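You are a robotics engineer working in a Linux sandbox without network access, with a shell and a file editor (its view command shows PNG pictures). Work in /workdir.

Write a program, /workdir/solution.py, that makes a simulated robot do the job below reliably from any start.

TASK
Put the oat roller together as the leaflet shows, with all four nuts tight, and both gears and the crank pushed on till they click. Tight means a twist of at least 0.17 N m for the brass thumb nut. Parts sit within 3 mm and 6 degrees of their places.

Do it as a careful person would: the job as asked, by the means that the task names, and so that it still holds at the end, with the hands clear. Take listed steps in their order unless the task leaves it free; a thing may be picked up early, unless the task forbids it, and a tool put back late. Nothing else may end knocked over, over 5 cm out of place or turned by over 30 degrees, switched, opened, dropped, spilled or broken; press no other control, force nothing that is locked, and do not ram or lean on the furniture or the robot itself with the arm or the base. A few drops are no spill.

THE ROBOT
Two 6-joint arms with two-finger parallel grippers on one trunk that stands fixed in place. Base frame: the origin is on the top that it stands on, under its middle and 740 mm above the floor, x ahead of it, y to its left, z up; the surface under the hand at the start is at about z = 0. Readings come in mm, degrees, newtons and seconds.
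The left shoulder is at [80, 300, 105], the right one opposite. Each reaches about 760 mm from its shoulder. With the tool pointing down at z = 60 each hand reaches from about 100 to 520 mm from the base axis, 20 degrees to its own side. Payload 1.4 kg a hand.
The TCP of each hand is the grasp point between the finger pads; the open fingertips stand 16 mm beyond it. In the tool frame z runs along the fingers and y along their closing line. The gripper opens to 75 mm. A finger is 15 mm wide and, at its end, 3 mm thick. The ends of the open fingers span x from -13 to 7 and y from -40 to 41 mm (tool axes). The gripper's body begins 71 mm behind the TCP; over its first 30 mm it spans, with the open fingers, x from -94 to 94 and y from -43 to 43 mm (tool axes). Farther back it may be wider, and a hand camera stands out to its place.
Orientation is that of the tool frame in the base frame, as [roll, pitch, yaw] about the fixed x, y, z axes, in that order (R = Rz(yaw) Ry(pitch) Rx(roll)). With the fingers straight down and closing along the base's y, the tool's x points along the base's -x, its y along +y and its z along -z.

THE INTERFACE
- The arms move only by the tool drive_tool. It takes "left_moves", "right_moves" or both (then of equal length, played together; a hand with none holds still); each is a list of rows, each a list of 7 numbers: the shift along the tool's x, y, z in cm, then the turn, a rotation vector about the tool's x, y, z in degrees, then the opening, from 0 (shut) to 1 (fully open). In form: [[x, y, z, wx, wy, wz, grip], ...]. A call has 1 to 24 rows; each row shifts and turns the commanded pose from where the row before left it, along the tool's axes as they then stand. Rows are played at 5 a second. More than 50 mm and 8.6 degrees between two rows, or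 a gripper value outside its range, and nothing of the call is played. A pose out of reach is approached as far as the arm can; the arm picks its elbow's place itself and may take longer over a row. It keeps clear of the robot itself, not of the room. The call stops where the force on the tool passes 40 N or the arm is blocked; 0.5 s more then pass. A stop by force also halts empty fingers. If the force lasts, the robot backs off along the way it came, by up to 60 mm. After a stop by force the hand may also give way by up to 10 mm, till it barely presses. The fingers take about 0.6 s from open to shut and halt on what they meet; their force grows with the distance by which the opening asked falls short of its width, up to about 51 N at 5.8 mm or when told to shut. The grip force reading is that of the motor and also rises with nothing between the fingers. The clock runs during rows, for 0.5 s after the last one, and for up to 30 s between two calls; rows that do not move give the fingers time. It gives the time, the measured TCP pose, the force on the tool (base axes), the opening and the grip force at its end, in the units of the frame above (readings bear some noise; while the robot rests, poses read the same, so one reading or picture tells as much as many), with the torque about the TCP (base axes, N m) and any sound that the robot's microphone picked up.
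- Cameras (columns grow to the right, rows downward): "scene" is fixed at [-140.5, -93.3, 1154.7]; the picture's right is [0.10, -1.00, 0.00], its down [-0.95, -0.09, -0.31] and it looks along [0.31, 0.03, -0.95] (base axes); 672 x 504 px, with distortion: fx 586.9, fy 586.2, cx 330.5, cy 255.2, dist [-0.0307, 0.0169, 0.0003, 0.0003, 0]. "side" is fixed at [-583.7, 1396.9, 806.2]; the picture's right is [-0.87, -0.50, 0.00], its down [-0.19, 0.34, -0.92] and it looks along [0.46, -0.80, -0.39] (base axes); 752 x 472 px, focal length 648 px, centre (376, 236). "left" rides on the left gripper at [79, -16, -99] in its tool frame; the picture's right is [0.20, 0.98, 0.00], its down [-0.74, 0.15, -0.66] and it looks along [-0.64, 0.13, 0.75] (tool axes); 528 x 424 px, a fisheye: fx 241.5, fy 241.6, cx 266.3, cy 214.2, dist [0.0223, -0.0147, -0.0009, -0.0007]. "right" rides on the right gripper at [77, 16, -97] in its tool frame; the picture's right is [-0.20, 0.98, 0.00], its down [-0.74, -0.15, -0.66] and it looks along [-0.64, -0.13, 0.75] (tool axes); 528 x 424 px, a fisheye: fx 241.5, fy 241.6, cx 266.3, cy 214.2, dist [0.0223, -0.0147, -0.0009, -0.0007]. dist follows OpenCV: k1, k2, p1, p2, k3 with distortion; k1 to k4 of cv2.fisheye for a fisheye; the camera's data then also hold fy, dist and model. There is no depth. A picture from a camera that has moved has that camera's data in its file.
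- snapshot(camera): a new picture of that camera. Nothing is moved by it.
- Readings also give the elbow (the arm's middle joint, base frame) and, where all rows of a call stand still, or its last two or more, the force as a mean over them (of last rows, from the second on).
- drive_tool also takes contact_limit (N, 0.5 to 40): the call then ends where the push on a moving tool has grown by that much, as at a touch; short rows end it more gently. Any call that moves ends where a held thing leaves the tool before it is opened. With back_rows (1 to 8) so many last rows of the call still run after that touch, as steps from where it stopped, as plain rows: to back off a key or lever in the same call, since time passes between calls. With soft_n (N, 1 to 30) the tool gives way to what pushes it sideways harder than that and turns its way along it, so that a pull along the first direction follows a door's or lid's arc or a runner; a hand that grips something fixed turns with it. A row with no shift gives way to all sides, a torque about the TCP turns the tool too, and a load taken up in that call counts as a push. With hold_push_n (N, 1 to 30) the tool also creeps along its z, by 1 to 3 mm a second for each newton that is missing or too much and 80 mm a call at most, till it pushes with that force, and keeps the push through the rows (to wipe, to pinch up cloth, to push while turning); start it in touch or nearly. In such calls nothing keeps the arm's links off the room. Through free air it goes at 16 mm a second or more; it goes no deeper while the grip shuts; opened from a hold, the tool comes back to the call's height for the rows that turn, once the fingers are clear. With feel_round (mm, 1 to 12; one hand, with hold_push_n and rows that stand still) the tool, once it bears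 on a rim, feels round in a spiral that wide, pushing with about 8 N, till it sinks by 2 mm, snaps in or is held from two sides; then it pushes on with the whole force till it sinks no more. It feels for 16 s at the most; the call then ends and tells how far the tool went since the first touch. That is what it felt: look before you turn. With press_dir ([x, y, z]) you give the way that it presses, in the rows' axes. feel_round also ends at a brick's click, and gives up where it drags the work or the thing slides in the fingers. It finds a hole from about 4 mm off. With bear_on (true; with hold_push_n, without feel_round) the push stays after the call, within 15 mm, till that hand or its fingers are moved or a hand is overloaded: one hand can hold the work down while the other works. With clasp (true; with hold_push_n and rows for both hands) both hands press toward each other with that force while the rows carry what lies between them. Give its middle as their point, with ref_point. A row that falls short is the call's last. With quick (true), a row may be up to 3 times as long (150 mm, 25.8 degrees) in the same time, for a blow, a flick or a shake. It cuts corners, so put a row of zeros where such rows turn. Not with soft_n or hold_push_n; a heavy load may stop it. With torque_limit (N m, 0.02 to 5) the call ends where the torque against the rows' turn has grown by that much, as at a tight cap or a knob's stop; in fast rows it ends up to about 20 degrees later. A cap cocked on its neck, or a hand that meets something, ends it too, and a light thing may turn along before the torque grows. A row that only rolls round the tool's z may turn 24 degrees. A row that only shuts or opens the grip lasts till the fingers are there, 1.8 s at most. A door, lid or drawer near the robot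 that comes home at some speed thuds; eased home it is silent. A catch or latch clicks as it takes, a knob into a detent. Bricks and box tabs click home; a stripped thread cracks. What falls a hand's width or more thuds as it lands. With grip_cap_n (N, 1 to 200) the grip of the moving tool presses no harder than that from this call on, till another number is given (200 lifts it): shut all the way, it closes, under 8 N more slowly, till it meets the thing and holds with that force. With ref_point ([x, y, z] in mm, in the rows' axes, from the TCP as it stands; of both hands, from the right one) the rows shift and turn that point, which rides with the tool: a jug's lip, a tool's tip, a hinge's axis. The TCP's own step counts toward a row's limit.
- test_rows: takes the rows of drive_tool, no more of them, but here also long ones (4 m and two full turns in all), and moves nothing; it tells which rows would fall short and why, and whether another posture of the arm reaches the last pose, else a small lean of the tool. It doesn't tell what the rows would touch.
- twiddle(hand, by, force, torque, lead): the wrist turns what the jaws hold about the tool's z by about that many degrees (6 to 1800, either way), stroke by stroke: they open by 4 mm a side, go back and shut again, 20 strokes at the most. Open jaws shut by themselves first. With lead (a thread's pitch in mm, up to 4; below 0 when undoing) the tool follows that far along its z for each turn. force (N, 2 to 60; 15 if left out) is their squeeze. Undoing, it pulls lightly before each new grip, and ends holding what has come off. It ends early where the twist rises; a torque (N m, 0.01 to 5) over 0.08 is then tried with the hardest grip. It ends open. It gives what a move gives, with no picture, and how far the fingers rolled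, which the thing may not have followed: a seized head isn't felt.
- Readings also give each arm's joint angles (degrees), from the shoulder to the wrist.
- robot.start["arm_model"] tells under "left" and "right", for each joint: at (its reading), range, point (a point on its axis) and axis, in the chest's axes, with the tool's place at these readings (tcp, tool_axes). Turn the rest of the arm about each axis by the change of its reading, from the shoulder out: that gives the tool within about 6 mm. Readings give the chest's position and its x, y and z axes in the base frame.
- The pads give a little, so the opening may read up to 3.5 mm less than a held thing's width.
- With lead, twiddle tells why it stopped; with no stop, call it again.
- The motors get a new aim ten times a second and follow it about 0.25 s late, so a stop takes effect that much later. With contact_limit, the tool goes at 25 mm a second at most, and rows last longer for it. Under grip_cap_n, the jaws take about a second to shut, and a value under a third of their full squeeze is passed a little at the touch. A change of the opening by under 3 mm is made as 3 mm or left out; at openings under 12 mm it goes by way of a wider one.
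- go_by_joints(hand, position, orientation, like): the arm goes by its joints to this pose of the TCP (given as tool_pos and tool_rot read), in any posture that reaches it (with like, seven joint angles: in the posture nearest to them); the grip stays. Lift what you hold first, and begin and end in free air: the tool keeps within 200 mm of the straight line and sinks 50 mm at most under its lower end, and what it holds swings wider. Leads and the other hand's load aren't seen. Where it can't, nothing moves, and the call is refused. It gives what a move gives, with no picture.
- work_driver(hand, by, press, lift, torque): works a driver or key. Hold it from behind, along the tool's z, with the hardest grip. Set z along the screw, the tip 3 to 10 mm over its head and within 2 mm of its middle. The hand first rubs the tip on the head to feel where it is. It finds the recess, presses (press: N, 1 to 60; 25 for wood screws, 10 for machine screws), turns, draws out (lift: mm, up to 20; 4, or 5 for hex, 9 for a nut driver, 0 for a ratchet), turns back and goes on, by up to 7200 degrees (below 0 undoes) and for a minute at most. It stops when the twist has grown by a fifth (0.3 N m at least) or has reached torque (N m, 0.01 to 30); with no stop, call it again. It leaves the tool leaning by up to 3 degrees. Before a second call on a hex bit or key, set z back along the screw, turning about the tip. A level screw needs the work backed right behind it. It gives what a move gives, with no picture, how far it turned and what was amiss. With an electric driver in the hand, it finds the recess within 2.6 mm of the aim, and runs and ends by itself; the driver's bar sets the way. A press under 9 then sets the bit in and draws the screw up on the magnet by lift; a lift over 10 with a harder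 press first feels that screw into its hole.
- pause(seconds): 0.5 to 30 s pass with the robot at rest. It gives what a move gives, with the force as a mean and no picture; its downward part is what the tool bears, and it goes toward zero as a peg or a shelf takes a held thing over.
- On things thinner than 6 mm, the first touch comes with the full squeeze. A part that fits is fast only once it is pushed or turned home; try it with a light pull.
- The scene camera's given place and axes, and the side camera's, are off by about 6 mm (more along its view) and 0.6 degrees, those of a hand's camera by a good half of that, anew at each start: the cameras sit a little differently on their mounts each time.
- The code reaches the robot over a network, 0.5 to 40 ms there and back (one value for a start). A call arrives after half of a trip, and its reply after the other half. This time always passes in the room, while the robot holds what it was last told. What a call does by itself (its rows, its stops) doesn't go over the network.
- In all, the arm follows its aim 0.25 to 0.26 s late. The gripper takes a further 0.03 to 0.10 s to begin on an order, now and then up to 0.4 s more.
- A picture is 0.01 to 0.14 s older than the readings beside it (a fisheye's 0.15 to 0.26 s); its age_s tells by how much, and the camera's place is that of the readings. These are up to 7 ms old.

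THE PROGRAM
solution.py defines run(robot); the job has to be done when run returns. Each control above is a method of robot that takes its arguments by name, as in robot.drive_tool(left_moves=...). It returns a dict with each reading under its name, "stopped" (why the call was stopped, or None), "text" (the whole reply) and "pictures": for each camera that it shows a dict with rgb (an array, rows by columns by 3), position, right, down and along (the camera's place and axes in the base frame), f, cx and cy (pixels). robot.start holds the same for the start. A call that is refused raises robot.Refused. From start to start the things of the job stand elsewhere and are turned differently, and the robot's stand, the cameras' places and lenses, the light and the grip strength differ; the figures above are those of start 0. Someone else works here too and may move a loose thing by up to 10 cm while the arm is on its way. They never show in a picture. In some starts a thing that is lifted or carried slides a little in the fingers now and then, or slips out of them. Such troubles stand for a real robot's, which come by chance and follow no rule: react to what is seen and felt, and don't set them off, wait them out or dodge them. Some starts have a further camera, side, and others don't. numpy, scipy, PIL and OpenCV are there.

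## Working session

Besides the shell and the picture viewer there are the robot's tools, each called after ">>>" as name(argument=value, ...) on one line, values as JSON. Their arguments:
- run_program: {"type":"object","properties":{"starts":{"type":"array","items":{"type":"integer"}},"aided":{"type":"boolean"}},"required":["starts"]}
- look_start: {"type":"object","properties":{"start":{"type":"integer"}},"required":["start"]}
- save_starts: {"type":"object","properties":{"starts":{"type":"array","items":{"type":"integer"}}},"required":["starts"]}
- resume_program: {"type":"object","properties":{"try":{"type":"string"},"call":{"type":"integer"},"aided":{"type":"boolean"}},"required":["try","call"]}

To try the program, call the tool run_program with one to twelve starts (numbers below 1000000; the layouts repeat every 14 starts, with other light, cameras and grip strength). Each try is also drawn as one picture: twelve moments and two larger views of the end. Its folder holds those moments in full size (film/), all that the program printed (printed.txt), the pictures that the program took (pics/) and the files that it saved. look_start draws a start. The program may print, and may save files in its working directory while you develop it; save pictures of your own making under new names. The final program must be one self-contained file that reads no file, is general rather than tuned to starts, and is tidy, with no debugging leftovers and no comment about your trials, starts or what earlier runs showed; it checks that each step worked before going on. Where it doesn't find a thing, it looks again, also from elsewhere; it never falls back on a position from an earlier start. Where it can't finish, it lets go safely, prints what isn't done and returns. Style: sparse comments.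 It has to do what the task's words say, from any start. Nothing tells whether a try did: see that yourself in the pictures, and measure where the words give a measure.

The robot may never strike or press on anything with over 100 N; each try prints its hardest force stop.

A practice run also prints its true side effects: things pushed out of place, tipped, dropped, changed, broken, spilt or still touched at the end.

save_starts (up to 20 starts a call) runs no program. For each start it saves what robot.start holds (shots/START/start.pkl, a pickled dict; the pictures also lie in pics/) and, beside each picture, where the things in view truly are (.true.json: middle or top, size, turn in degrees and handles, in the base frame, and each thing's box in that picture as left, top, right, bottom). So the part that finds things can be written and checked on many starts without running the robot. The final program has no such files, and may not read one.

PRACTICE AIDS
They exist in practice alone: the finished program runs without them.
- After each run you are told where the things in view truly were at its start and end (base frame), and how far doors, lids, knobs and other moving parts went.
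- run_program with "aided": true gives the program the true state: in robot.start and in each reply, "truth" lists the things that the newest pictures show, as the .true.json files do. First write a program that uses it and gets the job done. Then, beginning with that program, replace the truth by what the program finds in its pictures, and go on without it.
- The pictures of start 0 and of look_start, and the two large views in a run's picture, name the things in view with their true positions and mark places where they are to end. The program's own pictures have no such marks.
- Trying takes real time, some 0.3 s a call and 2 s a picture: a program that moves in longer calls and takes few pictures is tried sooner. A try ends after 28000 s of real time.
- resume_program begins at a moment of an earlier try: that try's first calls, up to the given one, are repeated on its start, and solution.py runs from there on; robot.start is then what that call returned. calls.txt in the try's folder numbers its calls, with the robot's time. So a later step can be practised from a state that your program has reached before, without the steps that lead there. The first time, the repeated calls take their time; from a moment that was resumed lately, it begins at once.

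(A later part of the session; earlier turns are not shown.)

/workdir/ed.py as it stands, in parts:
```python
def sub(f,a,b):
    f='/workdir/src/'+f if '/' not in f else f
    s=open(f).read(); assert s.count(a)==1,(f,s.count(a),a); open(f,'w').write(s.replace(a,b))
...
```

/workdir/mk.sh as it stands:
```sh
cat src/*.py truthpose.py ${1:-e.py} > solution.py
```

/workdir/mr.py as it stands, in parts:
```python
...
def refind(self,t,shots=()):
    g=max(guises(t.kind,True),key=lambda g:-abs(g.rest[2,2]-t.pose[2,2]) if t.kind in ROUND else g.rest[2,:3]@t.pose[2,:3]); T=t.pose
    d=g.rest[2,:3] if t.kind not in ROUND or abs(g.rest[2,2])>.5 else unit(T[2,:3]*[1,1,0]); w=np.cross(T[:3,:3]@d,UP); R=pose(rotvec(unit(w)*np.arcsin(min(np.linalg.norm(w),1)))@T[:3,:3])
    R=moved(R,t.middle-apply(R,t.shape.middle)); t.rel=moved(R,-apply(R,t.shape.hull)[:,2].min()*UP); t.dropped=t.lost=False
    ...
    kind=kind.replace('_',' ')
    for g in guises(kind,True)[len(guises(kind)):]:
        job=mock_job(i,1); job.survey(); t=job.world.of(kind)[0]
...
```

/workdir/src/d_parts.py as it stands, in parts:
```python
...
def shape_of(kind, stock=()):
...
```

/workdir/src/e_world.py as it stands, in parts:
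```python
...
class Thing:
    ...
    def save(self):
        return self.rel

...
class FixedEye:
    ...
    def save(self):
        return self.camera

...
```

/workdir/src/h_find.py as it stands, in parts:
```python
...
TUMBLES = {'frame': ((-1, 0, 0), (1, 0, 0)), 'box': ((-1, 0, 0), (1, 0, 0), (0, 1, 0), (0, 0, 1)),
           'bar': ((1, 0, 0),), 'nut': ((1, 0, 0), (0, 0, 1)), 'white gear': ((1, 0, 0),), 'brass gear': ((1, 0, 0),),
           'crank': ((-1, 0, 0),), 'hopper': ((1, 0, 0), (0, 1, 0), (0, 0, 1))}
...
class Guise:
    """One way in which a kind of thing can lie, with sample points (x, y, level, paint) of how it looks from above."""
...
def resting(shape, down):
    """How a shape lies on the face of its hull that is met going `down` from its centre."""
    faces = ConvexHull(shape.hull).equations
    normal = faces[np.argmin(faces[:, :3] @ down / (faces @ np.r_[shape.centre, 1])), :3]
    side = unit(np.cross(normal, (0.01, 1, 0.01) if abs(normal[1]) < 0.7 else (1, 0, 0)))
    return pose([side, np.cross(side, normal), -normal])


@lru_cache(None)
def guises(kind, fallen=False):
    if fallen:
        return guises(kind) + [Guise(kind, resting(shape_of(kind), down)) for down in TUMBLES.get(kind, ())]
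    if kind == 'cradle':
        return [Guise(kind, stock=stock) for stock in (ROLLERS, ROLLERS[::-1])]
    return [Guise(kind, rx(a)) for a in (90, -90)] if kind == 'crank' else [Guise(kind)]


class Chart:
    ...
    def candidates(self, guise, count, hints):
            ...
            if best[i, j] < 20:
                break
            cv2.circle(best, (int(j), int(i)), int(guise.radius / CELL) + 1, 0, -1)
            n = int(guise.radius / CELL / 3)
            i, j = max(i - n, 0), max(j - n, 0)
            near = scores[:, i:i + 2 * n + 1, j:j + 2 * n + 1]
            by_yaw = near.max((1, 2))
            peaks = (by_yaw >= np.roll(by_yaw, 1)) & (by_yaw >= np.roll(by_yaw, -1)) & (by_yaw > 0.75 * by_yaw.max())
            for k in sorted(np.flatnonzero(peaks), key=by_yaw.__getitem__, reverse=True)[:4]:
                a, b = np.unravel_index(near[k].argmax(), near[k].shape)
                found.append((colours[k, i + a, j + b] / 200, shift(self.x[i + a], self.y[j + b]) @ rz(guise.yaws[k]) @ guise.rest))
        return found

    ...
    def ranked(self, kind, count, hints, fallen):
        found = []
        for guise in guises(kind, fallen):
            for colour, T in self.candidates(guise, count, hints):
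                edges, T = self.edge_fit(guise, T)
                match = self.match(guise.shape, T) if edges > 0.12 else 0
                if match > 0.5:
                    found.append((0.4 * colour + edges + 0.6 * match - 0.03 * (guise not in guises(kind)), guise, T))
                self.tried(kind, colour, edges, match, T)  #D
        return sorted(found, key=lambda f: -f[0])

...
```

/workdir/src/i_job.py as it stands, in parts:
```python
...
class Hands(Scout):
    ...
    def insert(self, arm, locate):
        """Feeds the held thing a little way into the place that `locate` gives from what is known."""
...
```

```bash
cd /workdir; cat src/j_move.py src/l_job.py
```

```text
# ---------------------------------------------------------------- rearranging things on the table

def floor_map(points, discs=()):
    """A function that tells how far places on the table are from some points, from discs (x, y, r) and from the trunk."""
    corner, free = np.array(EVERYWHERE[0]), np.ones((525, 350), np.uint8)
    cells = np.clip((points[:, :2] - corner) / 4 + 0.5, 0, (349, 524)).astype(int)
    free[cells[:, 1], cells[:, 0]] = 0
    for x, y, r in [(0, 0, 50), (-60, 0, 50), *discs]:
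        cv2.circle(free, (round((x - corner[0]) / 4), round((y - corner[1]) / 4)), round(r / 4), 0, -1)
    distance = 4 * cv2.distanceTransform(free, cv2.DIST_L2, 5)
    return lambda P: lookup(distance, (P[..., :2] - corner) / 4)


def beyond(value, low, high):
    return np.maximum(np.maximum(low - value, value - high), 0)


def reach_of(arm, P):
    return np.linalg.norm(P[..., :2] - arm.chain.foot[:2], axis=-1)


def finger_spots(thing, outward):
    """Where a fingertip may draw a thing in: hooked over its far top edge, or pressed on its top."""
    P = apply(thing.pose, thing.shape.skin[0])
    centre = P.mean(0)
    P = P[np.abs((P - centre) @ np.cross(UP, outward)) < 5]
    along, top = (P - centre) @ outward, P[:, 2].max()
    spots = [(along[P[:, 2] > top - 2.5].max() + 6, top - 1.6)]
    spots += [(s, P[np.abs(along - s) < 3, 2].max()) for s in (0, -8, -24, -40) if np.any(np.abs(along - s) < 3)]
    return [np.r_[(centre + s * outward)[:2], z] for s, z in spots]


def uprightness(kind, T):
    return 1.0 if kind not in TUMBLES else max(T[2, :3] @ guise.rest[2, :3] for guise in guises(kind))


def has_toppled(thing):
    return thing.on_table and uprightness(thing.kind, thing.pose) < 0.9


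def leanings(guise):
    """A rest, and poses tipped from it by so little that a thing let go there falls into it."""
    P, centre, found = apply(guise.rest, guise.shape.hull), apply(guise.rest, guise.shape.centre), [guise.rest]
    for (share, height), side in product(((0.3, 2.5), (0.55, 2.5), (0.55, 6)), rz(np.arange(0, 90 if len(guise.yaws) == 1 else 360, 90.0))):
        limit = np.degrees(np.arctan2(((P[P[:, 2] < 0.5] - centre) @ side[:3, 0]).max(), centre[2]))
        T = side @ ry(share * limit) @ inv(side) @ guise.rest
        T = moved(T, (height - apply(T, guise.shape.hull)[:, 2].min()) * UP)
        found += [T] * int(limit > 15 and apply(T, guise.shape.centre)[2] < centre[2] + 15 + height)
    return found


def held_way(arm, rel):
    return SimpleNamespace(arm=arm, grip=Grip(inv(rel), arm.hold.centre, arm.hold.width, 0), cost=0)


class Mover(Hands):
    def pick_ways(self, thing, skip=(), grips=None):
        grips = grips or grips_of(thing.kind, has_toppled(thing))
        return by_cost(way for arm in self.arms for way in pick_choices(Room(arm, skip, alone=True), thing.kind, thing.pose, grips).some(8))

    def place_ways(self, thing, places, skip=()):
        rooms = [Room(arm, (thing, *skip), alone=True) for arm in self.arms]
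        return by_cost(way for room, place in product(rooms, places)
                       for way in place_choices(room, thing.kind, place, grips_for(thing)).some(max(3, 8 // len(places))))

    def carry_ways(self, things, places, skip=(), extra=()):
        """Ways to take one of some like things straight to one of the places."""
        kind, ways = things[0].kind, []
        for arm in self.arms:
            room = Room(arm, skip, alone=True)
            ends = [place_choices(Room(arm, skip, extra, True), kind, place, grips_of(kind)) for place in places]
            for thing in things:
                first = pick_choices(room, kind, thing.pose, grips_of(kind))
                for k, second in enumerate(ends):
                    for way in cheapest(first, second):
                        way.thing, way.place = thing, k
                        ways.append(way)
        return by_cost(ways)

    def inside_table(self, P):
        """How far places lie within the part of the table that things stood on."""
        return -(P[:, :2] @ self.table[:, :2].T + self.table[:, 2]).max(1)

    def stops(self, thing, zone, lying):
        """Clear places for a thing that is to lie in some way, and what each costs."""
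        space = floor_map(Room(self.arms[0], (thing,), alone=True).points, [*self.reserved, *zone])
        spots = np.array(list(product(range(-20, 660, 24), range(-720, 721, 24), [0])), float)
        spots = spots[(self.inside_table(spots) > 0.5 * thing.shape.radius) & (space(spots) > 20)]
        spins = rz(np.arange(0, 360 / len(symmetries(thing.kind)) if abs(lying[2, 2]) > 0.9 and thing.kind not in ROLLERS else 360, 20.0))
        lying = moved(lying, -apply(lying, thing.shape.middle) * [1, 1, 0])
        stops = (moved(np.tile(np.eye(4), (len(spots), 1, 1)), spots)[:, None] @ spins @ lying).reshape(-1, 4, 4)
        room = (space(apply(stops, thing.shape.balls[:, :3])) - thing.shape.balls[:, 3]).min(1)
        stops, room = (x[room > (22 if thing.kind in ROLLERS else 10)] for x in (stops, room))
        awkward = [np.minimum(beyond(reach_of(arm, stops[:, :3, 3]), 230, 500) / 100, 1.5) for arm in self.arms]
        by_trunk = beyond(np.linalg.norm(stops[:, :2, 3] + (30, 0), axis=1), 200, np.inf) / 50
        return stops, 25 / np.minimum(room, 60) + np.min(awkward, 0) + 0.4 * np.max(awkward, 0) + by_trunk

    def best_stop(self, thing, givers, takers=(), zone=(), rest=None):
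        """A place where one of the giving ways can leave a thing for one of the taking ways: (giver, pose), or None."""
        kind, legs = thing.kind, [leg for leg in (givers, takers) if leg]
        if rest is None:
            rest = shift(z=15.5) if kind in ROLLERS else thing.pose if thing.parent is None and thing.on_table else thing.stood
        stops, cost = self.stops(thing, zone, rest)
        poses = stops[:, None] @ symmetries(kind)[::3 if kind in ROUND else 36 if kind in ROLLERS else 1]

        def bound(way):
            G = poses @ way.grip.tool
            level = slant(G.reshape(-1, 1, 4, 4)).reshape(G.shape[:2])
            return (level + np.maximum(strain(way.arm, G), strain(way.arm, G @ shift(z=-42)))).min(1)

        def exact(leg, way, T):
            if leg is givers:
                return place_choices(rooms[way.arm], kind, Place(T), [way.grip]).exact(0)[0]
            return pick_choices(Room(way.arm, (thing,), [(thing.shape, T)], True), kind, T, [way.grip]).exact(0)[0]

        rooms = {arm: Room(arm, (thing,), alone=True) for arm in self.arms}
        tables, best = [np.array([way.cost + bound(way) for way in leg]) for leg in legs] if len(stops) else [], (np.inf, None)
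        for tries in range(200 if tables else 0):
            total = cost + sum(table.min(0) for table in tables)
            s = total.argmin()
            if total[s] + 0.3 + tries / 20 >= best[0]:
                break
            near, found = np.linalg.norm(stops[:, :2, 3] - stops[s, :2, 3], axis=1) < 40, cost[s]
            chosen = [table[:, s].argmin() for table in tables]
            for leg, table, i in zip(legs, tables, chosen):
                true = leg[i].cost + exact(leg, leg[i], stops[s])
                table[i, near] += np.clip(true - table[i, s], 0, 1.5)
                found += true
            cost[s] += 1
            if found < best[0]:
                best = found, (givers[chosen[0]], stops[s])
        return best[1]

    def relay(self, thing, givers, takers=(), zone=(), rest=None):
        found = self.best_stop(thing, givers, takers, zone, rest)
        log('RELAY', thing.kind, np.round(thing.middle), len(givers), len(takers), found and np.round(found[1][:2, 3]))  #D
        if found:
            self.pick(thing, found[0])
            self.set_down(found[0].arm, found[1])
        return bool(found)

    def put_aside(self, thing, zone=(), busy=()):
        if not self.relay(thing, self.lay_hold(thing, busy), (), zone):
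            raise Trouble('there is no room for the %s' % thing.kind)

    def let_swing(self, arm):
        """Lifts a heavy thing that is held by its edge until it hangs free, and sees how far it has swung."""
        thing, held = arm.held, inv(arm.hold.tool)
        axes = pose(arm.hold.tool[:3, :3], arm.hold.centre - (0, 0, 3))
        arm.follow([Room(arm).raised(arm.target, 70, 0)], 5)
        guesses = held @ axes @ ry(np.arange(-130, 131, 10.0)) @ inv(axes)
        lowest = apply(arm.pose @ guesses, thing.shape.centre)[:, 2].argmin()
        guesses = guesses[max(min(lowest - 1, 13), 0):max(lowest + 1, 13) + 1]
        self.world.try_starts(arm, View(arm.picture()), thing, guesses, spread((1.5, 5, 1.5), (2.5, 0.3, 2.5)), axes)
        arm.hold.match = thing.match or 0
        log('swung', np.round(twist_of(inv(arm.hold.tool) @ inv(thing.rel)) * [57.3, 57.3, 57.3, 1, 1, 1], 1), np.round(-thing.pose[2, :3], 2))  #D

    def right(self, thing):
        """Turns a toppled thing one side nearer to upright, or else lays it where that can be done; False if neither can."""
        kind, plan, wanted = thing.kind, None, []
        better = [guise for guise in guises(kind, True) if uprightness(kind, guise.rest) > uprightness(kind, thing.pose) + 0.3]
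        rests = [T for guise in sorted(better, key=lambda g: -uprightness(kind, g.rest)) for T in leanings(guise)]
        at_hand = [g for g in grips_of(kind, True) if over_table(kind, thing.pose, g)]
        for rest in rests:
            grips = [g for g in at_hand if over_table(kind, rest, g)]
            givers, wanted = self.pick_ways(thing, (), grips) if grips else [], wanted + [g for g in grips if g not in wanted]
            plan = self.best_stop(thing, givers, rest=rest) if givers else None
            if plan:
                break
        log('RIGHT', kind, np.round(thing.middle), np.round(-thing.pose[2, :3], 2), len(at_hand), len(wanted), plan and np.round(-plan[1][2, :3], 2))  #D
        takers = [SimpleNamespace(arm=arm, grip=grip, cost=k / 20) for arm in self.arms for k, grip in enumerate(wanted[:24])]
        plan = plan or self.best_stop(thing, self.lay_hold(thing), takers)
        if not plan:
            return False
        (way, stop), arm = plan, plan[0].arm
        self.pick(thing, way)
        if kind == 'frame':
            self.let_swing(arm)
        if gap(inv(arm.hold.tool), thing.rel)[1] > 4:
            plans = (self.best_stop(thing, [held_way(arm, thing.rel)], rest=rest) for rest in rests)
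            stop = next(filter(None, plans), plan)[1]
        thing.dropped = True
        self.set_down(arm, stop)
        return True

    def make_way(self, plan, busy):
        """Puts aside the loose thing that is most in the way of a plan; False if the plan fails even without them all."""
        others = [t for t in self.loose() if t not in busy]
        ways = plan(others) if others and len(busy) < 4 else []
        if not ways:
            return False
        zone = ways[0].zone

        def distance(thing):
            balls = placed(thing.pose, thing.shape.balls)
            return (cdist(balls[:, :3], zone[:, :3]) - balls[:, 3:] - zone[:, 3]).min()

        blocker = min(others, key=distance)
        log('MAKE WAY', blocker.kind, distance(blocker), [t.kind for t in busy])  #D
        self.put_aside(blocker, zone[zone[:, 2] - zone[:, 3] < 2 * blocker.middle[2] + 10][:, [0, 1, 3]], busy)
        return True

    def lay_hold(self, thing, busy=(), grips=None):
        """Ways to pick a thing up, once others are out of the way and it has been drawn within reach."""
        busy, failed = (*busy, thing), 0
        for _ in range(12):
            ways = self.pick_ways(thing, (), grips)
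            if ways:
                return ways
            if not self.make_way(lambda skip: self.pick_ways(thing, skip, grips), busy):
                ways = self.draw_ways(thing)
                if ways:
                    failed += not self.draw(thing, ways[failed // 2 % len(ways)], min(5 + 2.5 * failed, 10))
                elif not self.make_way(lambda skip: self.draw_ways(thing, skip), busy):
                    break
        raise Trouble('the %s cannot be reached' % thing.kind)

    def draw_ways(self, thing, skip=()):
        """For each spot of a far thing, the best way to draw it nearer with a fingertip."""
        arm = min(self.arms, key=lambda a: reach_of(a, thing.middle))
        room, balls = Room(arm, (thing, *skip), alone=True), placed(thing.pose, thing.shape.balls)
        space, radial = floor_map(room.points), unit((thing.middle - arm.chain.foot) * [1, 1, 0])
        skin, wanted = apply(thing.pose, thing.shape.skin[0][::3]), np.clip(reach_of(arm, thing.middle) - 615, 35, 70)
        found = {}
        for angle, length in product((0, 15, -15, 30, -30, 45, -45), (wanted, 30) if reach_of(arm, thing.middle) > 560 and thing.on_table else ()):
            outward = apply(rz(angle), radial)
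            steps = np.outer(np.linspace(0, -length, 5), outward)
            gaps = space(skin + steps[:, None]).min(1)
            if gaps[1:].min() < min(gaps[0], 8):
                continue
            for k, spot in enumerate(finger_spots(thing, outward)):
                own = k / 2 + (angle / 30) ** 2 + (wanted - length) / 25 + 10 / min(gaps[-1] + 3, 30)
                if k in found and found[k].cost < own + 1:
                    continue
                G = touches(spot, UP, radial, (-12, 0, 12), range(34, 76, 3), 13)
                G = G[apply(G, hand_shape(13, arm.chain.sign).hull)[..., 2].min(-1) > 3]
                paths = np.stack([moved(G, 2.5 * UP), moved(G, 16 * UP), moved(G, 2.5 * UP + steps[-1])], 1)
                for way in Choices(room, [Grip(np.eye(4), spot, 0, own)], paths[None], (0,)).some(1) if len(G) else []:
                    way.step, way.swept = steps[-1], np.vstack([balls + [*step, 0] for step in steps])
                    found[k] = min(way, found.get(k, way), key=lambda w: w.cost)
        return by_cost(found.values())

    def draw(self, thing, way, force):
        """Draws a thing along the table with a fingertip; True if it followed."""
        arm, G = way.arm, moved(way.path[0], -2.5 * UP)
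        point, start, offset = apply(inv(G), way.grip.centre), thing.middle, moved(G, -thing.middle)
        log('DRAW', thing.kind, np.round(thing.middle), round(reach_of(arm, thing.middle)), np.round(G[:3, :3].T, 2).tolist(), way.grip.centre - start, way.step, round(way.cost, 1), force)  #D
        self.go(arm, arm.joints_for(moved(G, 28 * UP + 40 * unit(way.step)))[0], 13)
        self.world.loosen(thing, spread((0, 0, thing.turn_shows), (1, 1, 0)), flat_axes(thing))
        self.sight(arm, thing)
        arm.line(moved(offset, thing.middle + 16 * UP + 12 * unit(way.step)))
        self.sight(arm, thing)
        G, start, push = moved(offset, thing.middle), thing.middle, (point, -force * UP)
        arm.line(moved(G, 5 * UP), 5)
        log('over', apply(arm.pose, point) - apply(G, point), arm.force, arm.q, arm.stopped)  #D
        arm.line(G, 3, trust=0, push=push)
        log('pressed', apply(arm.pose, point) - apply(G, point), arm.force, arm.stopped)  #D
< truncated lines 260-365 >
...urn):
        """Slides the held part along its shaft and pushes till it clicks, or as hard as the wrist can."""
        thing = arm.held
        if place.left(thing.pose) > 5:
            self.slide(arm, place, turn, 3.5, within=2.5)
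        if place.left(thing.pose) > 8:
            raise Trouble('the %s sticks on its shaft' % thing.kind)
        if not arm.clicked:
            self.push(arm, place.goal @ turn @ inv(thing.rel), thing.rel[:3, 3], place.out, (6, 12, 18, 24, 30))

    def inspect(self, arm, thing):
        """Fits a part that was put in to a new picture, starting from each of the ways in which it may sit."""
        home, view = thing.seat.on(inv(self.base.pose) @ self.anchor(thing.kind)), View(arm.picture())
        arm.look(view, thing)
        sd = np.hypot(home.play, spread(0.8, 0.3 + 1.7 * np.abs(home.out @ home.goal[:3, :3])))
        guesses = [home.goal, thing.rel, home.at(4), home.at(8)]
        if thing.kind == 'crank':
            swing = twist_of(inv(home.goal) @ thing.rel)[0]
            guesses, sd[0] = [home.at(d) @ rx(np.degrees(swing) * k) for d in (0, 3.5) for k in (1, 0.5, 0)], 0.12
        self.world.try_starts(arm, view, thing, guesses, sd)
        wider = [spread((0, k, k) if thing.kind in ROLLERS else (k, k, k * (thing.kind not in ROUND)), k) for k in (2.5, 6)]
        self.world.widen(arm, view, thing, wider, shift(*thing.shape.middle))

    def misfit(self, thing):
        """How far a part is from home along its way in and across it, and by what angle."""
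        kind, place = thing.kind, thing.seat.on(self.anchor(thing.kind))
        axis = 0 if kind in (*ROLLERS, 'crank') else 2
        tilt = np.degrees(np.arccos(min(place.goal[:3, axis] @ thing.pose[:3, axis], 1)))
        aside, angle = gap(place.at(place.left(thing.pose)), thing.pose)
        log('MISFIT', kind, thing.match, np.round([place.left(thing.pose), aside, tilt, angle], 1), self.off(thing, place, np.eye(4)))  #D
        return place.left(thing.pose), aside, angle if kind in ('box', 'hopper', 'lid') else tilt

    def sits(self, thing):
        left, aside, angle = self.misfit(thing)
        return left < 2 and aside < ASIDE.get(thing.kind, 5) and angle < (8 if thing.kind in ROUND else 4.5)

    def check(self, thing, arm):
        """Looks how a part sits, from more sides if that is in doubt; False if it does not show."""
        self.world.loosen(self.base, spread((0, 0, 0.3), (0.5, 0.5, 0)))
        sights, shun, before = [], [], thing.rel
        for _ in range(3):
            arm, thing.rel = arm or self.vantage(thing.middle, 170, shun), before
            self.inspect(arm, thing)
            if (thing.match or 0) > 0.42:
                fine = self.sits(thing) or thing.kind == 'nut' and not thing.clicked and self.misfit(thing)[1] < 2.5
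                if fine and thing.match > 0.55:
                    return True
                sights.append((thing.match + 0.08 * fine, thing.rel))
                if len(sights) > 1:
                    break
            shun, arm = shun + [arm.camera[:3, 3]], None
        thing.rel = max(sights, key=lambda sight: sight[0])[1] if sights else before
        return bool(sights)

    def finish(self, thing, arm):
        """Checks that a part is home, and presses or screws it home or takes it up again if it is not."""
        kind, seat = thing.kind, thing.seat
        for tries in range(5):
            if not self.check(thing, arm):
                if self.has_fallen(thing):
                    break
                thing.rel = seat.goal
            (left, aside, angle), place = self.misfit(thing), seat.on(self.anchor(kind))
            if self.sits(thing) and (thing.clicked or kind not in (*CLICKING, 'nut') or kind in CLICKING and tries > 1):
                return
            if kind == 'nut' and aside < 5:
                arm = self.screw(thing, arm)
            elif kind == 'box' and left < 2 and angle < 4.5 and tries < 2:
                arm = self.push_in(thing)
            elif kind in PRESS_SPOTS and aside < 5:
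                spots = np.array(PRESS_SPOTS[kind], float)
                heights = apply(thing.rel, spots) @ seat.out
                forces = (8, 16, 24, 32, 40, 48) if kind in CLICKING else (5, 10 + 5 * tries)
                arm = self.press(thing, place, spots[heights > heights.max() - 1.2], forces, 14 * (kind in ROUND))
                thing.clicked |= arm.clicked
            else:
                self.take_out(thing, place)
                break
        raise Trouble('the %s does not sit right' % kind)

    def take_out(self, thing, place):
        self.world.hand_over(thing, None)
        thing.seat = None
        for way in self.pick_ways(thing)[:1]:
            self.pick(thing, way)
            way.arm.place = place

    def close_up(self, thing):
        """Pushes a frame or bar inward against its studs, so that the shafts stand out far enough for the gears to click."""
        side = np.sign(thing.rel[0, 3])
        out = side * self.base.pose[:3, 0]
        spots = np.array(CLOSING_SPOTS[thing.kind]) + 8 * np.round(out @ thing.pose[:3, :3])
        arm = self.press(thing, Place(moved(thing.pose, -1.5 * out), out=out), spots, (7, 12, 18, 25), lean=84, enough=11)
        self.world.put(thing, moved(thing.seat.goal, (-0.7 * side, 0, 0)), self.base, 0.7 * thing.seat.play)
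        for roller in self.world.of(*ROLLERS):
            self.world.loosen(roller, spread(0, (0.7, 0, 0)))
        self.world.loosen(self.base, spread((0, 0, 0.3), (1, 1, 0)))
        arm.look()
        show_truth(self, thing.kind, *ROLLERS)  #D

    def push_in(self, box):
        """Pushes the box by its knob up against the back stop."""
        arm = self.shove(box, self.base.pose @ box.seat.goal, (0, -77.5, 22), -self.base.pose[:3, 1], 3.5)
        self.world.put(box, box.seat.goal, self.base, box.seat.play)
        arm.look()
        show_truth(self, 'box')  #D
        return arm

    def hang(self, crank):
        """Swings the crank down to hang straight."""
        for _ in range(3):
            swing = swing_of(crank)
            log('SWING', swing)  #D
            if abs(swing) < 3:
                return
            side, goal = np.sign(swing), crank.pose @ rx(-swing)
            self.check(crank, self.shove(crank, goal, (44, 11 * side, -55), side * goal[:3, 1]))

    def has_fallen(self, thing):
        """Whether a part that does not show in its seat lies on the table instead."""
        rel, spot, thing.dropped = thing.rel, self.base.middle[:2], True
        if self.find([thing], [self.shoot(self.scene)], (spot - 260, spot + 260), 0.8):
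            thing.seat, thing.lost = None, True
            return True
        thing.dropped = False
        self.world.put(thing, rel, self.base, spread(1, 1))
        return False

    def sweep(self, arm, nut):
        """The longest clear arc of tool poses round a nut, in the tightening direction, with its worth."""
        room, found = Room(arm, (nut,), alone=True), [(-9, None)]
        axis = shift(*nut.pose[:2, 3], self.base.pose[2, 3] + BAR_TOP + 12.5)
        for lean in (-45, -35, -25, -15, 0):
            G = axis @ rz(-np.arange(0, 360, 10.0)) @ DOWN @ ry(lean) @ shift(z=-10)
            Q, margin = arm.joints_for(G, False)
            clear = [m > 5 and room.crowding(T[None], 34) < 1 for T, m in zip(G, margin)]
            for i in np.flatnonzero(clear):
                arc = [i]
                for k in np.arange(i + 1, i + 19) % 36:
                    if not clear[k] or np.abs(Q[k] - Q[arc[-1]]).max() > 22:
                        break
                    arc.append(k)
                arc = arc[:len(arc) - 1 + len(arc) % 2]
                found.append((len(arc) + min(margin[arc].min(), 20) / 20 + lean / 100, G[arc]))
        return max(found, key=lambda f: f[0])

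    def run_down(self, arm, nut, arc):
        """Spins a nut with quick, light strokes to just short of its seat."""
        aims = list(arm.chain.forward(arm.joints_for(arc[::2])[0]))
        for _ in range(50):
            count = min(len(aims), int((NUT_TRAVEL - nut.turned) / 20) + 1)
            if count < 3:
                break
            here = int(np.argmin([gap(arm.aim, A)[1] for A in aims]))
            back = [arm.aim] + aims[here::-1][1:] + aims[:1]
            done = arm.play(back + aims[:count], [34] * len(back) + [20] * count, quick=True)
            nut.turned += 20 * (count - 1 if done else np.argmin([gap(arm.aim, A)[1] for A in aims]))
            log('stroke', nut.turned, arm.stopped, round(self.twist(arm, nut), 2), arm.opening, arm.squeeze, arm.force)  #D
        arm.resync()

    def twist(self, arm, nut):
        return arm.torque[2] + np.cross(arm.pose[:3, 3] - nut.pose[:3, 3], arm.force)[2] / 1000

    def tighten(self, arm, nut, arc):
        """Turns a nut on with the hardest grip until it resists well beyond the twist asked for."""
        Q = arm.joints_for(arc)[0]
        for _ in range(2500 // (10 * len(arc))):
            here = int(np.abs(Q - arm.q).sum(1).argmin())
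            arm.fingers(34)
            arm.follow(Q[here::-1], trust=0, rest=1, quick=True)
            arm.fingers(0)
            if not 19 < arm.opening < 26:
                raise Trouble('the grip on a nut failed')
            arm.follow(Q[1:], trust=0, rest=0, torque_limit=0.22)
            log('tighten', arm.stopped, self.twist(arm, nut), arm.opening, arm.force, int(np.abs(Q - arm.q).sum(1).argmin()))  #D
            if arm.stopped or self.twist(arm, nut) > 0.18:
                T = arm.pose
                for extra in (4, 9, 14):
                    arm.line(shift(*nut.pose[:3, 3]) @ rz(-extra) @ shift(*-nut.pose[:3, 3]) @ T, trust=0, rest=0)
                    log('  more', extra, self.twist(arm, nut), arm.opening, arm.force)  #D
                    if self.twist(arm, nut) > 0.35:
                        return True
        return False

    def screw(self, nut, near):
        self.world.pin(nut, nut.seat.at(nut.seat.left(nut.rel)), nut.seat.play)
        _, arc, arm = max(((*self.sweep(a, nut), a) for a in self.arms), key=lambda f: f[0] + 2 * (f[2] is near))
        if arc is None or len(arc) < 5:
            raise Trouble('a nut cannot be turned')
        log('ARC', arm.side, len(arc), arc[0][:3, 2])  #D
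        start = int(np.argmin([gap(arm.pose, G)[1] for G in arc[::2]])) * 2
        self.go(arm, arm.joints_for(arc[start] @ shift(z=-30))[0], 34)
        arm.look()
        arc = moved(arc, apply(self.base.pose, nut.seat.goal[:3, 3]) + 12.5 * UP - apply(arc[0], (0, 0, 10)))
        arm.line(arc[start])
        arm.settle(arc[start], (0, 0, 10), within=0.6)
        self.run_down(arm, nut, arc)
        self.world.put(nut, nut.seat.at(0.5), self.base, spread((0.2, 0.2, 0.01), (0.2, 0.2, 2)))
        nut.clicked = self.tighten(arm, nut, arc)
        arm.resync()
        arm.fingers(34)
        arm.retreat()
        return arm

    def fit(self, kind):
        """Fits one more part of a kind."""
        thing, arm = next(((t, None) for t in self.world.of(kind) if t.seat and not t.done), None) or self.mount(kind)
        self.finish(thing, arm)
        thing.done, self.tried = True, None
        if kind != 'crank':
            self.world.pin(thing, inv(self.base.pose) @ self.anchor(kind) @ thing.seat.goal, thing.seat.play)
        show_truth(self, kind)  #D

    def persist(self, step, *arguments, tries=6):
        for tries_left in range(tries)[::-1]:
            try:
                step(*arguments)
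                log('STEP OK', step.__name__, [getattr(a, 'kind', a) for a in arguments], 'clock', Counter.last.get('clock'))  #D
                return
            except Exception as trouble:
                self.free_hands(trouble)
                if time.time() - T0 > TIME_CAP: raise  #D
                if not tries_left:
                    raise

    def free_hands(self, trouble):
        for _ in range(3):
            with suppress(Exception):
                return self.recover(trouble)
            log('RECOVERY FAILED')  #D
        for arm in self.arms:
            if arm.held:
                self.abandon(arm)

    def abandon(self, arm):
        """Takes the held thing back to where it was picked up, lowers it until it meets something, and lets go."""
        thing, T = arm.held, arm.hold.origin
        rise = max(-apply(T @ thing.rel, thing.shape.hull)[:, 2].min(), 0)
        ways = [arm.joints_for(moved(T, (rise + height) * UP)) for height in (20, 40, 10)]
        for q, _ in sorted(ways, key=lambda way: way[1] < 0):
            with suppress(Trouble):
                self.go(arm, q)
                break
        for share in (1, 0.8, 0.6, 0.4):
            with suppress(Trouble):
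                arm.line(moved(arm.pose, share * (T[2, 3] - arm.pose[2, 3]) * UP), 4, trust=0, contact_limit=5 + arm.load)
                break
        thing.lost = thing.dropped = True
        self.let_go(arm, arm.hold.opening(4), None)

    def finishing_touches(self, kind):
        """What is left to do once all parts of a kind are in: (step, part) pairs."""
        if kind == 'box':
            return [(self.push_in, box) for box in self.world.of('box')]
        if kind == 'black roller':
            return [(self.close_up, frame) for frame in self.world.of('frame')]
        if kind == 'bar':
            return [(self.close_up, bar) for bar in self.world.of('bar') if bar.rel[0, 3] > 0]
        return [(self.hang, crank) for crank in self.world.of('crank') if kind == 'crank']

    def assemble(self):
        self.persist(self.survey)
        self.persist(self.bring_base)
        for kind in SEATS:
            checkpoint(self, kind.split()[0])  #D
            for _ in range(COUNT[kind]):
                self.persist(self.fit, kind)
            for step, thing in self.finishing_touches(kind):
                with suppress(Exception):
                    self.persist(step, thing, tries=3)

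    def stand_back(self):
        for arm in self.arms * 2:
            with suppress(Exception):
                self.park(arm)

    def shortcomings(self):
        for thing in (thing for kind in SEATS for thing in self.world.of(kind)):
            if not thing.done:
                yield 'a %s is not fitted' % thing.kind
            elif thing.kind in CLICKING and not thing.clicked:
                yield 'the %s was not heard to click' % thing.kind
            elif thing.kind == 'crank' and abs(swing_of(thing)) > 6:
                yield 'the crank does not hang straight'


def run(robot):
    robot = Counter(robot)  #D
    job = Job(robot)
    try:
        job.assemble()
    except Exception as trouble:
        log('STEP FAILED', traceback.format_exc()[-900:])  #D
        print('Stopped:', trouble)
    job.stand_back()
    missing = list(job.shortcomings())
    print('Not done: ' + '; '.join(missing) if missing else 'The oat roller is put together.')
    log('END', missing)  #D
```

```bash
cd /workdir; cat > /tmp/p1.py <<'EOF'
import sys
sys.path.insert(0,'/workdir')
from ed import *
sub('h_find.py', '''@lru_cache(None)
def guises(kind, fallen=False):
    if fallen:
        return guises(kind) + [Guise(kind, resting(shape_of(kind), down)) for down in TUMBLES.get(kind, ())]
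    if kind == 'cradle':''', '''@lru_cache(None)
def fallen_guises(kind):
    return [Guise(kind, resting(shape_of(kind), down)) for down in TUMBLES.get(kind, ())]


@lru_cache(None)
def guises(kind):
    if kind == 'cradle':''')
sub('h_find.py', 'for guise in guises(kind, fallen):', 'for guise in guises(kind) + (fallen_guises(kind) if fallen else []):')
sub('j_move.py', 'for guise in guises(kind, True) if', 'for guise in guises(kind) + fallen_guises(kind) if')
sub('h_find.py', '''            for k in sorted(np.flatnonzero(peaks), key=by_yaw.__getitem__, reverse=True)[:4]:
''', '''            peaks = sorted(np.flatnonzero(peaks), key=by_yaw.__getitem__, reverse=True)[:4]
            for k in peaks if guise.radius > 20 else range(len(guise.yaws)):
''')
EOF
python3 /tmp/p1.py; sed -i 's/guises(t.kind,True)/(guises(t.kind)+fallen_guises(t.kind))/; s/guises(kind,True)\[len(guises(kind)):\]/fallen_guises(kind)/' mr.py; grep -n "KIND" src/z_dev.py truthpose.py | head -3; W=220 sh lg.sh 027_start16 55 88 all | grep -v "look\|scene" | head -50;  W=220 sh lg.sh 027_start16 440 520 | grep -v cand | tail -32
```

```text
src/z_dev.py:95:    log('TRUTH base', inv(B)[:2, 3], round(yaw_of(inv(B))), *['%s%s%d' % (KIND[t['name']][:3], np.round(apply(B, t['centre']), 1), wrap(t['yaw'] + yaw_of(B))) for t in r['truth'] if KIND.get(t['name']) in names and np.abs(apply(B, t['centre'])[:2]).max() < 130])
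truthpose.py:1:KIND={'oat roller base':'base','side frame':'frame','bearing bar':'bar','fluted roller':'fluted roller','black roller':'black roller','oat hopper':'hopper','hopper lid':'lid','flake box':'box','brass gear':'brass gear','white gear':'white gear','roller crank':'crank','brass thumb nut':'nut'}
truthpose.py:3:    k=KIND[t['name']]; x,y,z=t['centre']; a=t['yaw']
55  TRUTH frame believed [229. -85. 0.] [-0.35 0.64 -0.68] [([411.0, -301.0, 41.0], 164.0, 0), ([291.0, -17.0, 16.0], 95.0, 89)]
56  TRUTH differs ['frame [292. -24.]', 'nut [325. 30.]']
56  GONE frame True None [229. -85. 0.]
57  TRUTH differs ['frame [292. -24.]', 'nut [325. 30.]']
57  cand frame [0.88 0.38 0.39 0.57] [288. -13. 15.] [-1. -0. -0.] 94
57  cand frame [0.97 0.38 0.45 0.62] [287. -16. 15.] [-1. -0. -0.] -86
57  cand frame [1.08 0.41 0.57 0.57] [284. -17. 8.] [ 1. -0. 0.2] 96
57  find frame [288. -55.] 95 1.00
57  rest [ 0.98 -0. 0.18]
59  cand frame [0.65 0.48 0.18 0.45] [288. -16. 15.] [-1. -0. -0.] 95
59  cand frame [0.8 0.48 0.34 0.46] [281. -18. 8.] [ 1. -0. 0.2] 95
59  find frame --
59  rest [ 0.98 -0. 0.18]
62  cand frame [0.79 0.43 0.32 0.49] [282. -18. 8.] [ 1. -0. 0.2] 95
62  cand frame [0.76 0.36 0.33 0.47] [282. -18. 8.] [ 1. -0. 0.2] 95
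62  find frame --
62  rest [ 0.98 -0. 0.18]
75  cand frame [0.81 0.4 0.31 0.57] [282. -18. 8.] [ 1. -0. 0.2] 95
75  cand frame [0.82 0.38 0.32 0.57] [282. -18. 8.] [1. 0. 0.2] 95
75  find frame [286. -57.] 95 1.00
75  rest [0.98 0. 0.18]
77  cand frame [0.74 0.41 0.27 0.51] [282. -18. 8.] [1. 0. 0.2] 95
77  cand frame [0.73 0.36 0.28 0.52] [282. -18. 8.] [ 1. -0. 0.2] 95
77  find frame [285. -57.] 94 1.00
77  rest [0.98 0. 0.18]
80  cand frame [0.75 0.39 0.28 0.51] [282. -18. 8.] [1. 0. 0.2] 96
80  cand frame [0.74 0.37 0.29 0.51] [282. -18. 8.] [1. 0. 0.2] 96
80  find frame [286. -56.] 95 1.00
80  rest [0.98 0. 0.18]
81  TRUTH frame believed [282. -18. 8.] [0.98 0. 0.18] [([411.0, -301.0, 41.0], 164.0, 0), ([291.0, -17.0, 16.0], 95.0, 89)]
81  RIGHT frame [282. -18. 8.] [0.98 0. 0.18] 17 7 [-0. -0. -1.]
81  PICK frame left [286. -56. 23.] tool z [ 0.06 -0.63 -0.78] x [-0.07 0.77 -0.63] centre [-2. 0. 83.] cost 2.0 4.39 3
85  TROUBLE Trouble('the frame is not where it was')
87  TRUTH differs ['frame [292. -24.]', 'nut [325. 30.]']
87  GONE frame True None [281. -17. 8.]
88  TRUTH differs ['frame [292. -24.]', 'nut [325. 30.]']
88  find frame --
88  rest [ 0.98 -0. 0.18]
445  in hand [-2.1 0.3 0.4 -0.2 -0.6 0.6] 0.86 F [ 0. -0.28 -2.01] [ 0.05 -0.02 0.01]
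445  CARRY box 2.3 tool z [ 0.75 0.56 -0.35]
448  in hand [-4.2 13.8 -1.5 -2.8 -1.7 -0.8] 0.81 F [-0.35 -1.32 0.48] [ 0.04 0.03 -0.07]
448  TROUBLE Trouble('the box cannot be put in place as it is held')
449  in hand [-5.1 15.6 -1.6 -2.2 -2. -0.4] 0.84 F [-0.35 -1.32 0.48] [ 0.04 0.03 -0.07]
449  CARRY box 0.5 tool z [-0.31 0.12 -0.94]
452  in hand [-5.7 15.7 -1.2 -2.5 -2. 0.5] 0.74 F [0.14 0.92 0.31] [-0.03 -0.05 -0.04]
457  TRUTH differs ['frame [ 464. -371.]', 'frame [286. -65.]', 'box [ 98. -180.]']
457  find box --
457  rest [-1. 0. -0.]
460  find box [ 92. -158.] 84 1.00
460  rest [-1. 0. -0.]
462  find box [ 91. -159.] 83 1.00
462  rest [-1. -0. -0.]
463  TRUTH differs ['frame [ 464. -371.]', 'frame [286. -65.]', 'box [ 98. -180.]']
463  CHECKPOINT drop463 call 463
463  PICK brass gear right [ 47. -606. -0.] tool z [-0. 0. -1.] x [-1. -0. 0.] centre [0. 0. 9.] cost 0.3 0.87 6
470  closed 25.5 for 27.5 rel [ 0.1 -0.1 -0.2 0.1 -0.5 -0.6]
472  in hand [-0.3 -0. -0. 0.3 -0. -0.3] 0.55 F [-0.29 -0.49 -2.21] [-0.04 -0.03 -0.03]
474  DROP brass gear [ 436. -120. 98.] [-0.7 -0.26 -0.67]
479  TRUTH brass gear believed [ 436. -120. 0.] [-0.7 -0.26 -0.66] [([517.0, -122.0, 6.0], -83.0, 180)]
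480  TRUTH differs ['frame [ 464. -371.]', 'frame [286. -65.]', 'box [ 97. -180.]', 'brass gear [ 517. -122.]']
480  GONE brass gear True None [ 436. -120. 0.]
481  TRUTH differs ['frame [ 464. -371.]', 'frame [286. -65.]', 'box [ 97. -180.]', 'brass gear [ 517. -122.]']
481  find brass gear [ 512. -119.] 0 1.00
481  rest [-0. -0. -1.]
483  find brass gear [ 508. -118.] 0 1.00
483  rest [-0. -0. -1.]
486  find brass gear [ 509. -119.] 0 1.00
486  rest [-0. -0. -1.]
487  TRUTH brass gear believed [ 509. -119. 6.] [-0. -0. -1.] [([517.0, -122.0, 6.0], -83.0, 180)]
487  RESULT brass gear upright 0
```

```bash
cd /workdir; grep -rl "oat pan" runs/*/ shots 2>/dev/null | head -5; tail -3 runs/027_start16/calls.txt | cut -c1-200; ls runs/027_start16/film; python3 -c "
from PIL import Image
im=Image.open('runs/027_start16/film.png'); print(im.size); w,h=im.size; im.crop((0,int(h*0.55),w,h)).save('/tmp/m.png')"
```

```text
486 1027.6 s snapshot
487 1028.6 s snapshot
488 1033.2 s drive_tool
00_0s.png
01_152s.png
02_459s.png
03_565s.png
04_698s.png
05_736s.png
06_777s.png
07_864s.png
08_902s.png
09_962s.png
10_1015s.png
11_1033s.png
(1280, 1000)
```

View /tmp/m.png

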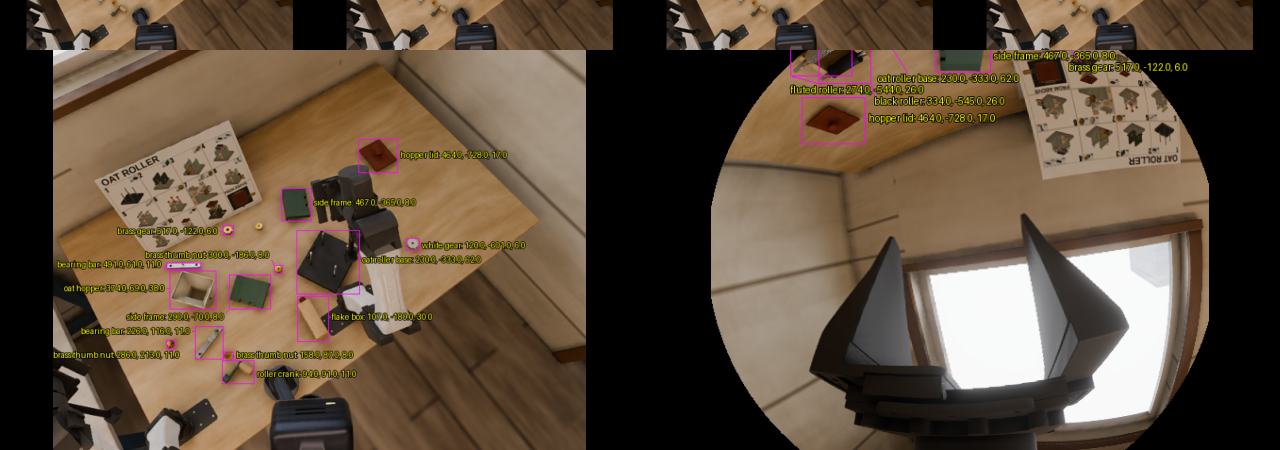

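```bash
cd /workdir; export OMP_NUM_THREADS=1 OPENBLAS_NUM_THREADS=1; sh mk.sh; cat mall.sh; time sh mall.sh 1 0 1 2 3 4 5 6 7 8 9 10 11 12 13
```

```text
export OMP_NUM_THREADS=1 OPENBLAS_NUM_THREADS=1
S=$1; shift
echo $@ | tr ' ' '\n' | xargs -P2 -I{} sh -c "timeout 900 python3 mock.py {} $S > /tmp/mock/{}.txt 2>&1"
for i in $@; do echo "$i: hauls $(grep -c 'PICK base' /tmp/mock/$i.txt) relays $(grep -c RELAY /tmp/mock/$i.txt) draws $(grep -c DRAW /tmp/mock/$i.txt) troubles $(grep -c TROUBLE /tmp/mock/$i.txt) $(tail -1 /tmp/mock/$i.txt | cut -c1-150)"; done
0: hauls 3 relays 4 draws 0 troubles 0 DONE pics 171 rows 3909 calls 405 cpu 67
1: hauls 2 relays 3 draws 0 troubles 0 DONE pics 161 rows 3651 calls 381 cpu 81
2: hauls 5 relays 7 draws 0 troubles 0 DONE pics 197 rows 4100 calls 443 cpu 93
3: hauls 3 relays 3 draws 0 troubles 0 DONE pics 165 rows 3708 calls 387 cpu 72
4: hauls 3 relays 4 draws 0 troubles 0 DONE pics 171 rows 4039 calls 410 cpu 71
5: hauls 2 relays 4 draws 0 troubles 0 DONE pics 167 rows 3673 calls 391 cpu 72
6: hauls 3 relays 8 draws 6 troubles 0 DONE pics 214 rows 4551 calls 495 cpu 86
7: hauls 6 relays 6 draws 0 troubles 0 DONE pics 195 rows 4222 calls 452 cpu 81
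8: hauls 4 relays 9 draws 7 troubles 0 DONE pics 225 rows 4744 calls 512 cpu 100
9: hauls 4 relays 3 draws 2 troubles 0 DONE pics 175 rows 3989 calls 418 cpu 71
10: hauls 4 relays 7 draws 5 troubles 0 DONE pics 209 rows 4393 calls 471 cpu 77
11: hauls 4 relays 8 draws 4 troubles 0 DONE pics 212 rows 4388 calls 475 cpu 101
12: hauls 4 relays 10 draws 7 troubles 0 DONE pics 232 rows 4827 calls 522 cpu 88
13: hauls 4 relays 3 draws 4 troubles 0 DONE pics 182 rows 3946 calls 426 cpu 57
real	9m32.420s
user	18m20.079s
sys	0m8.962s
```

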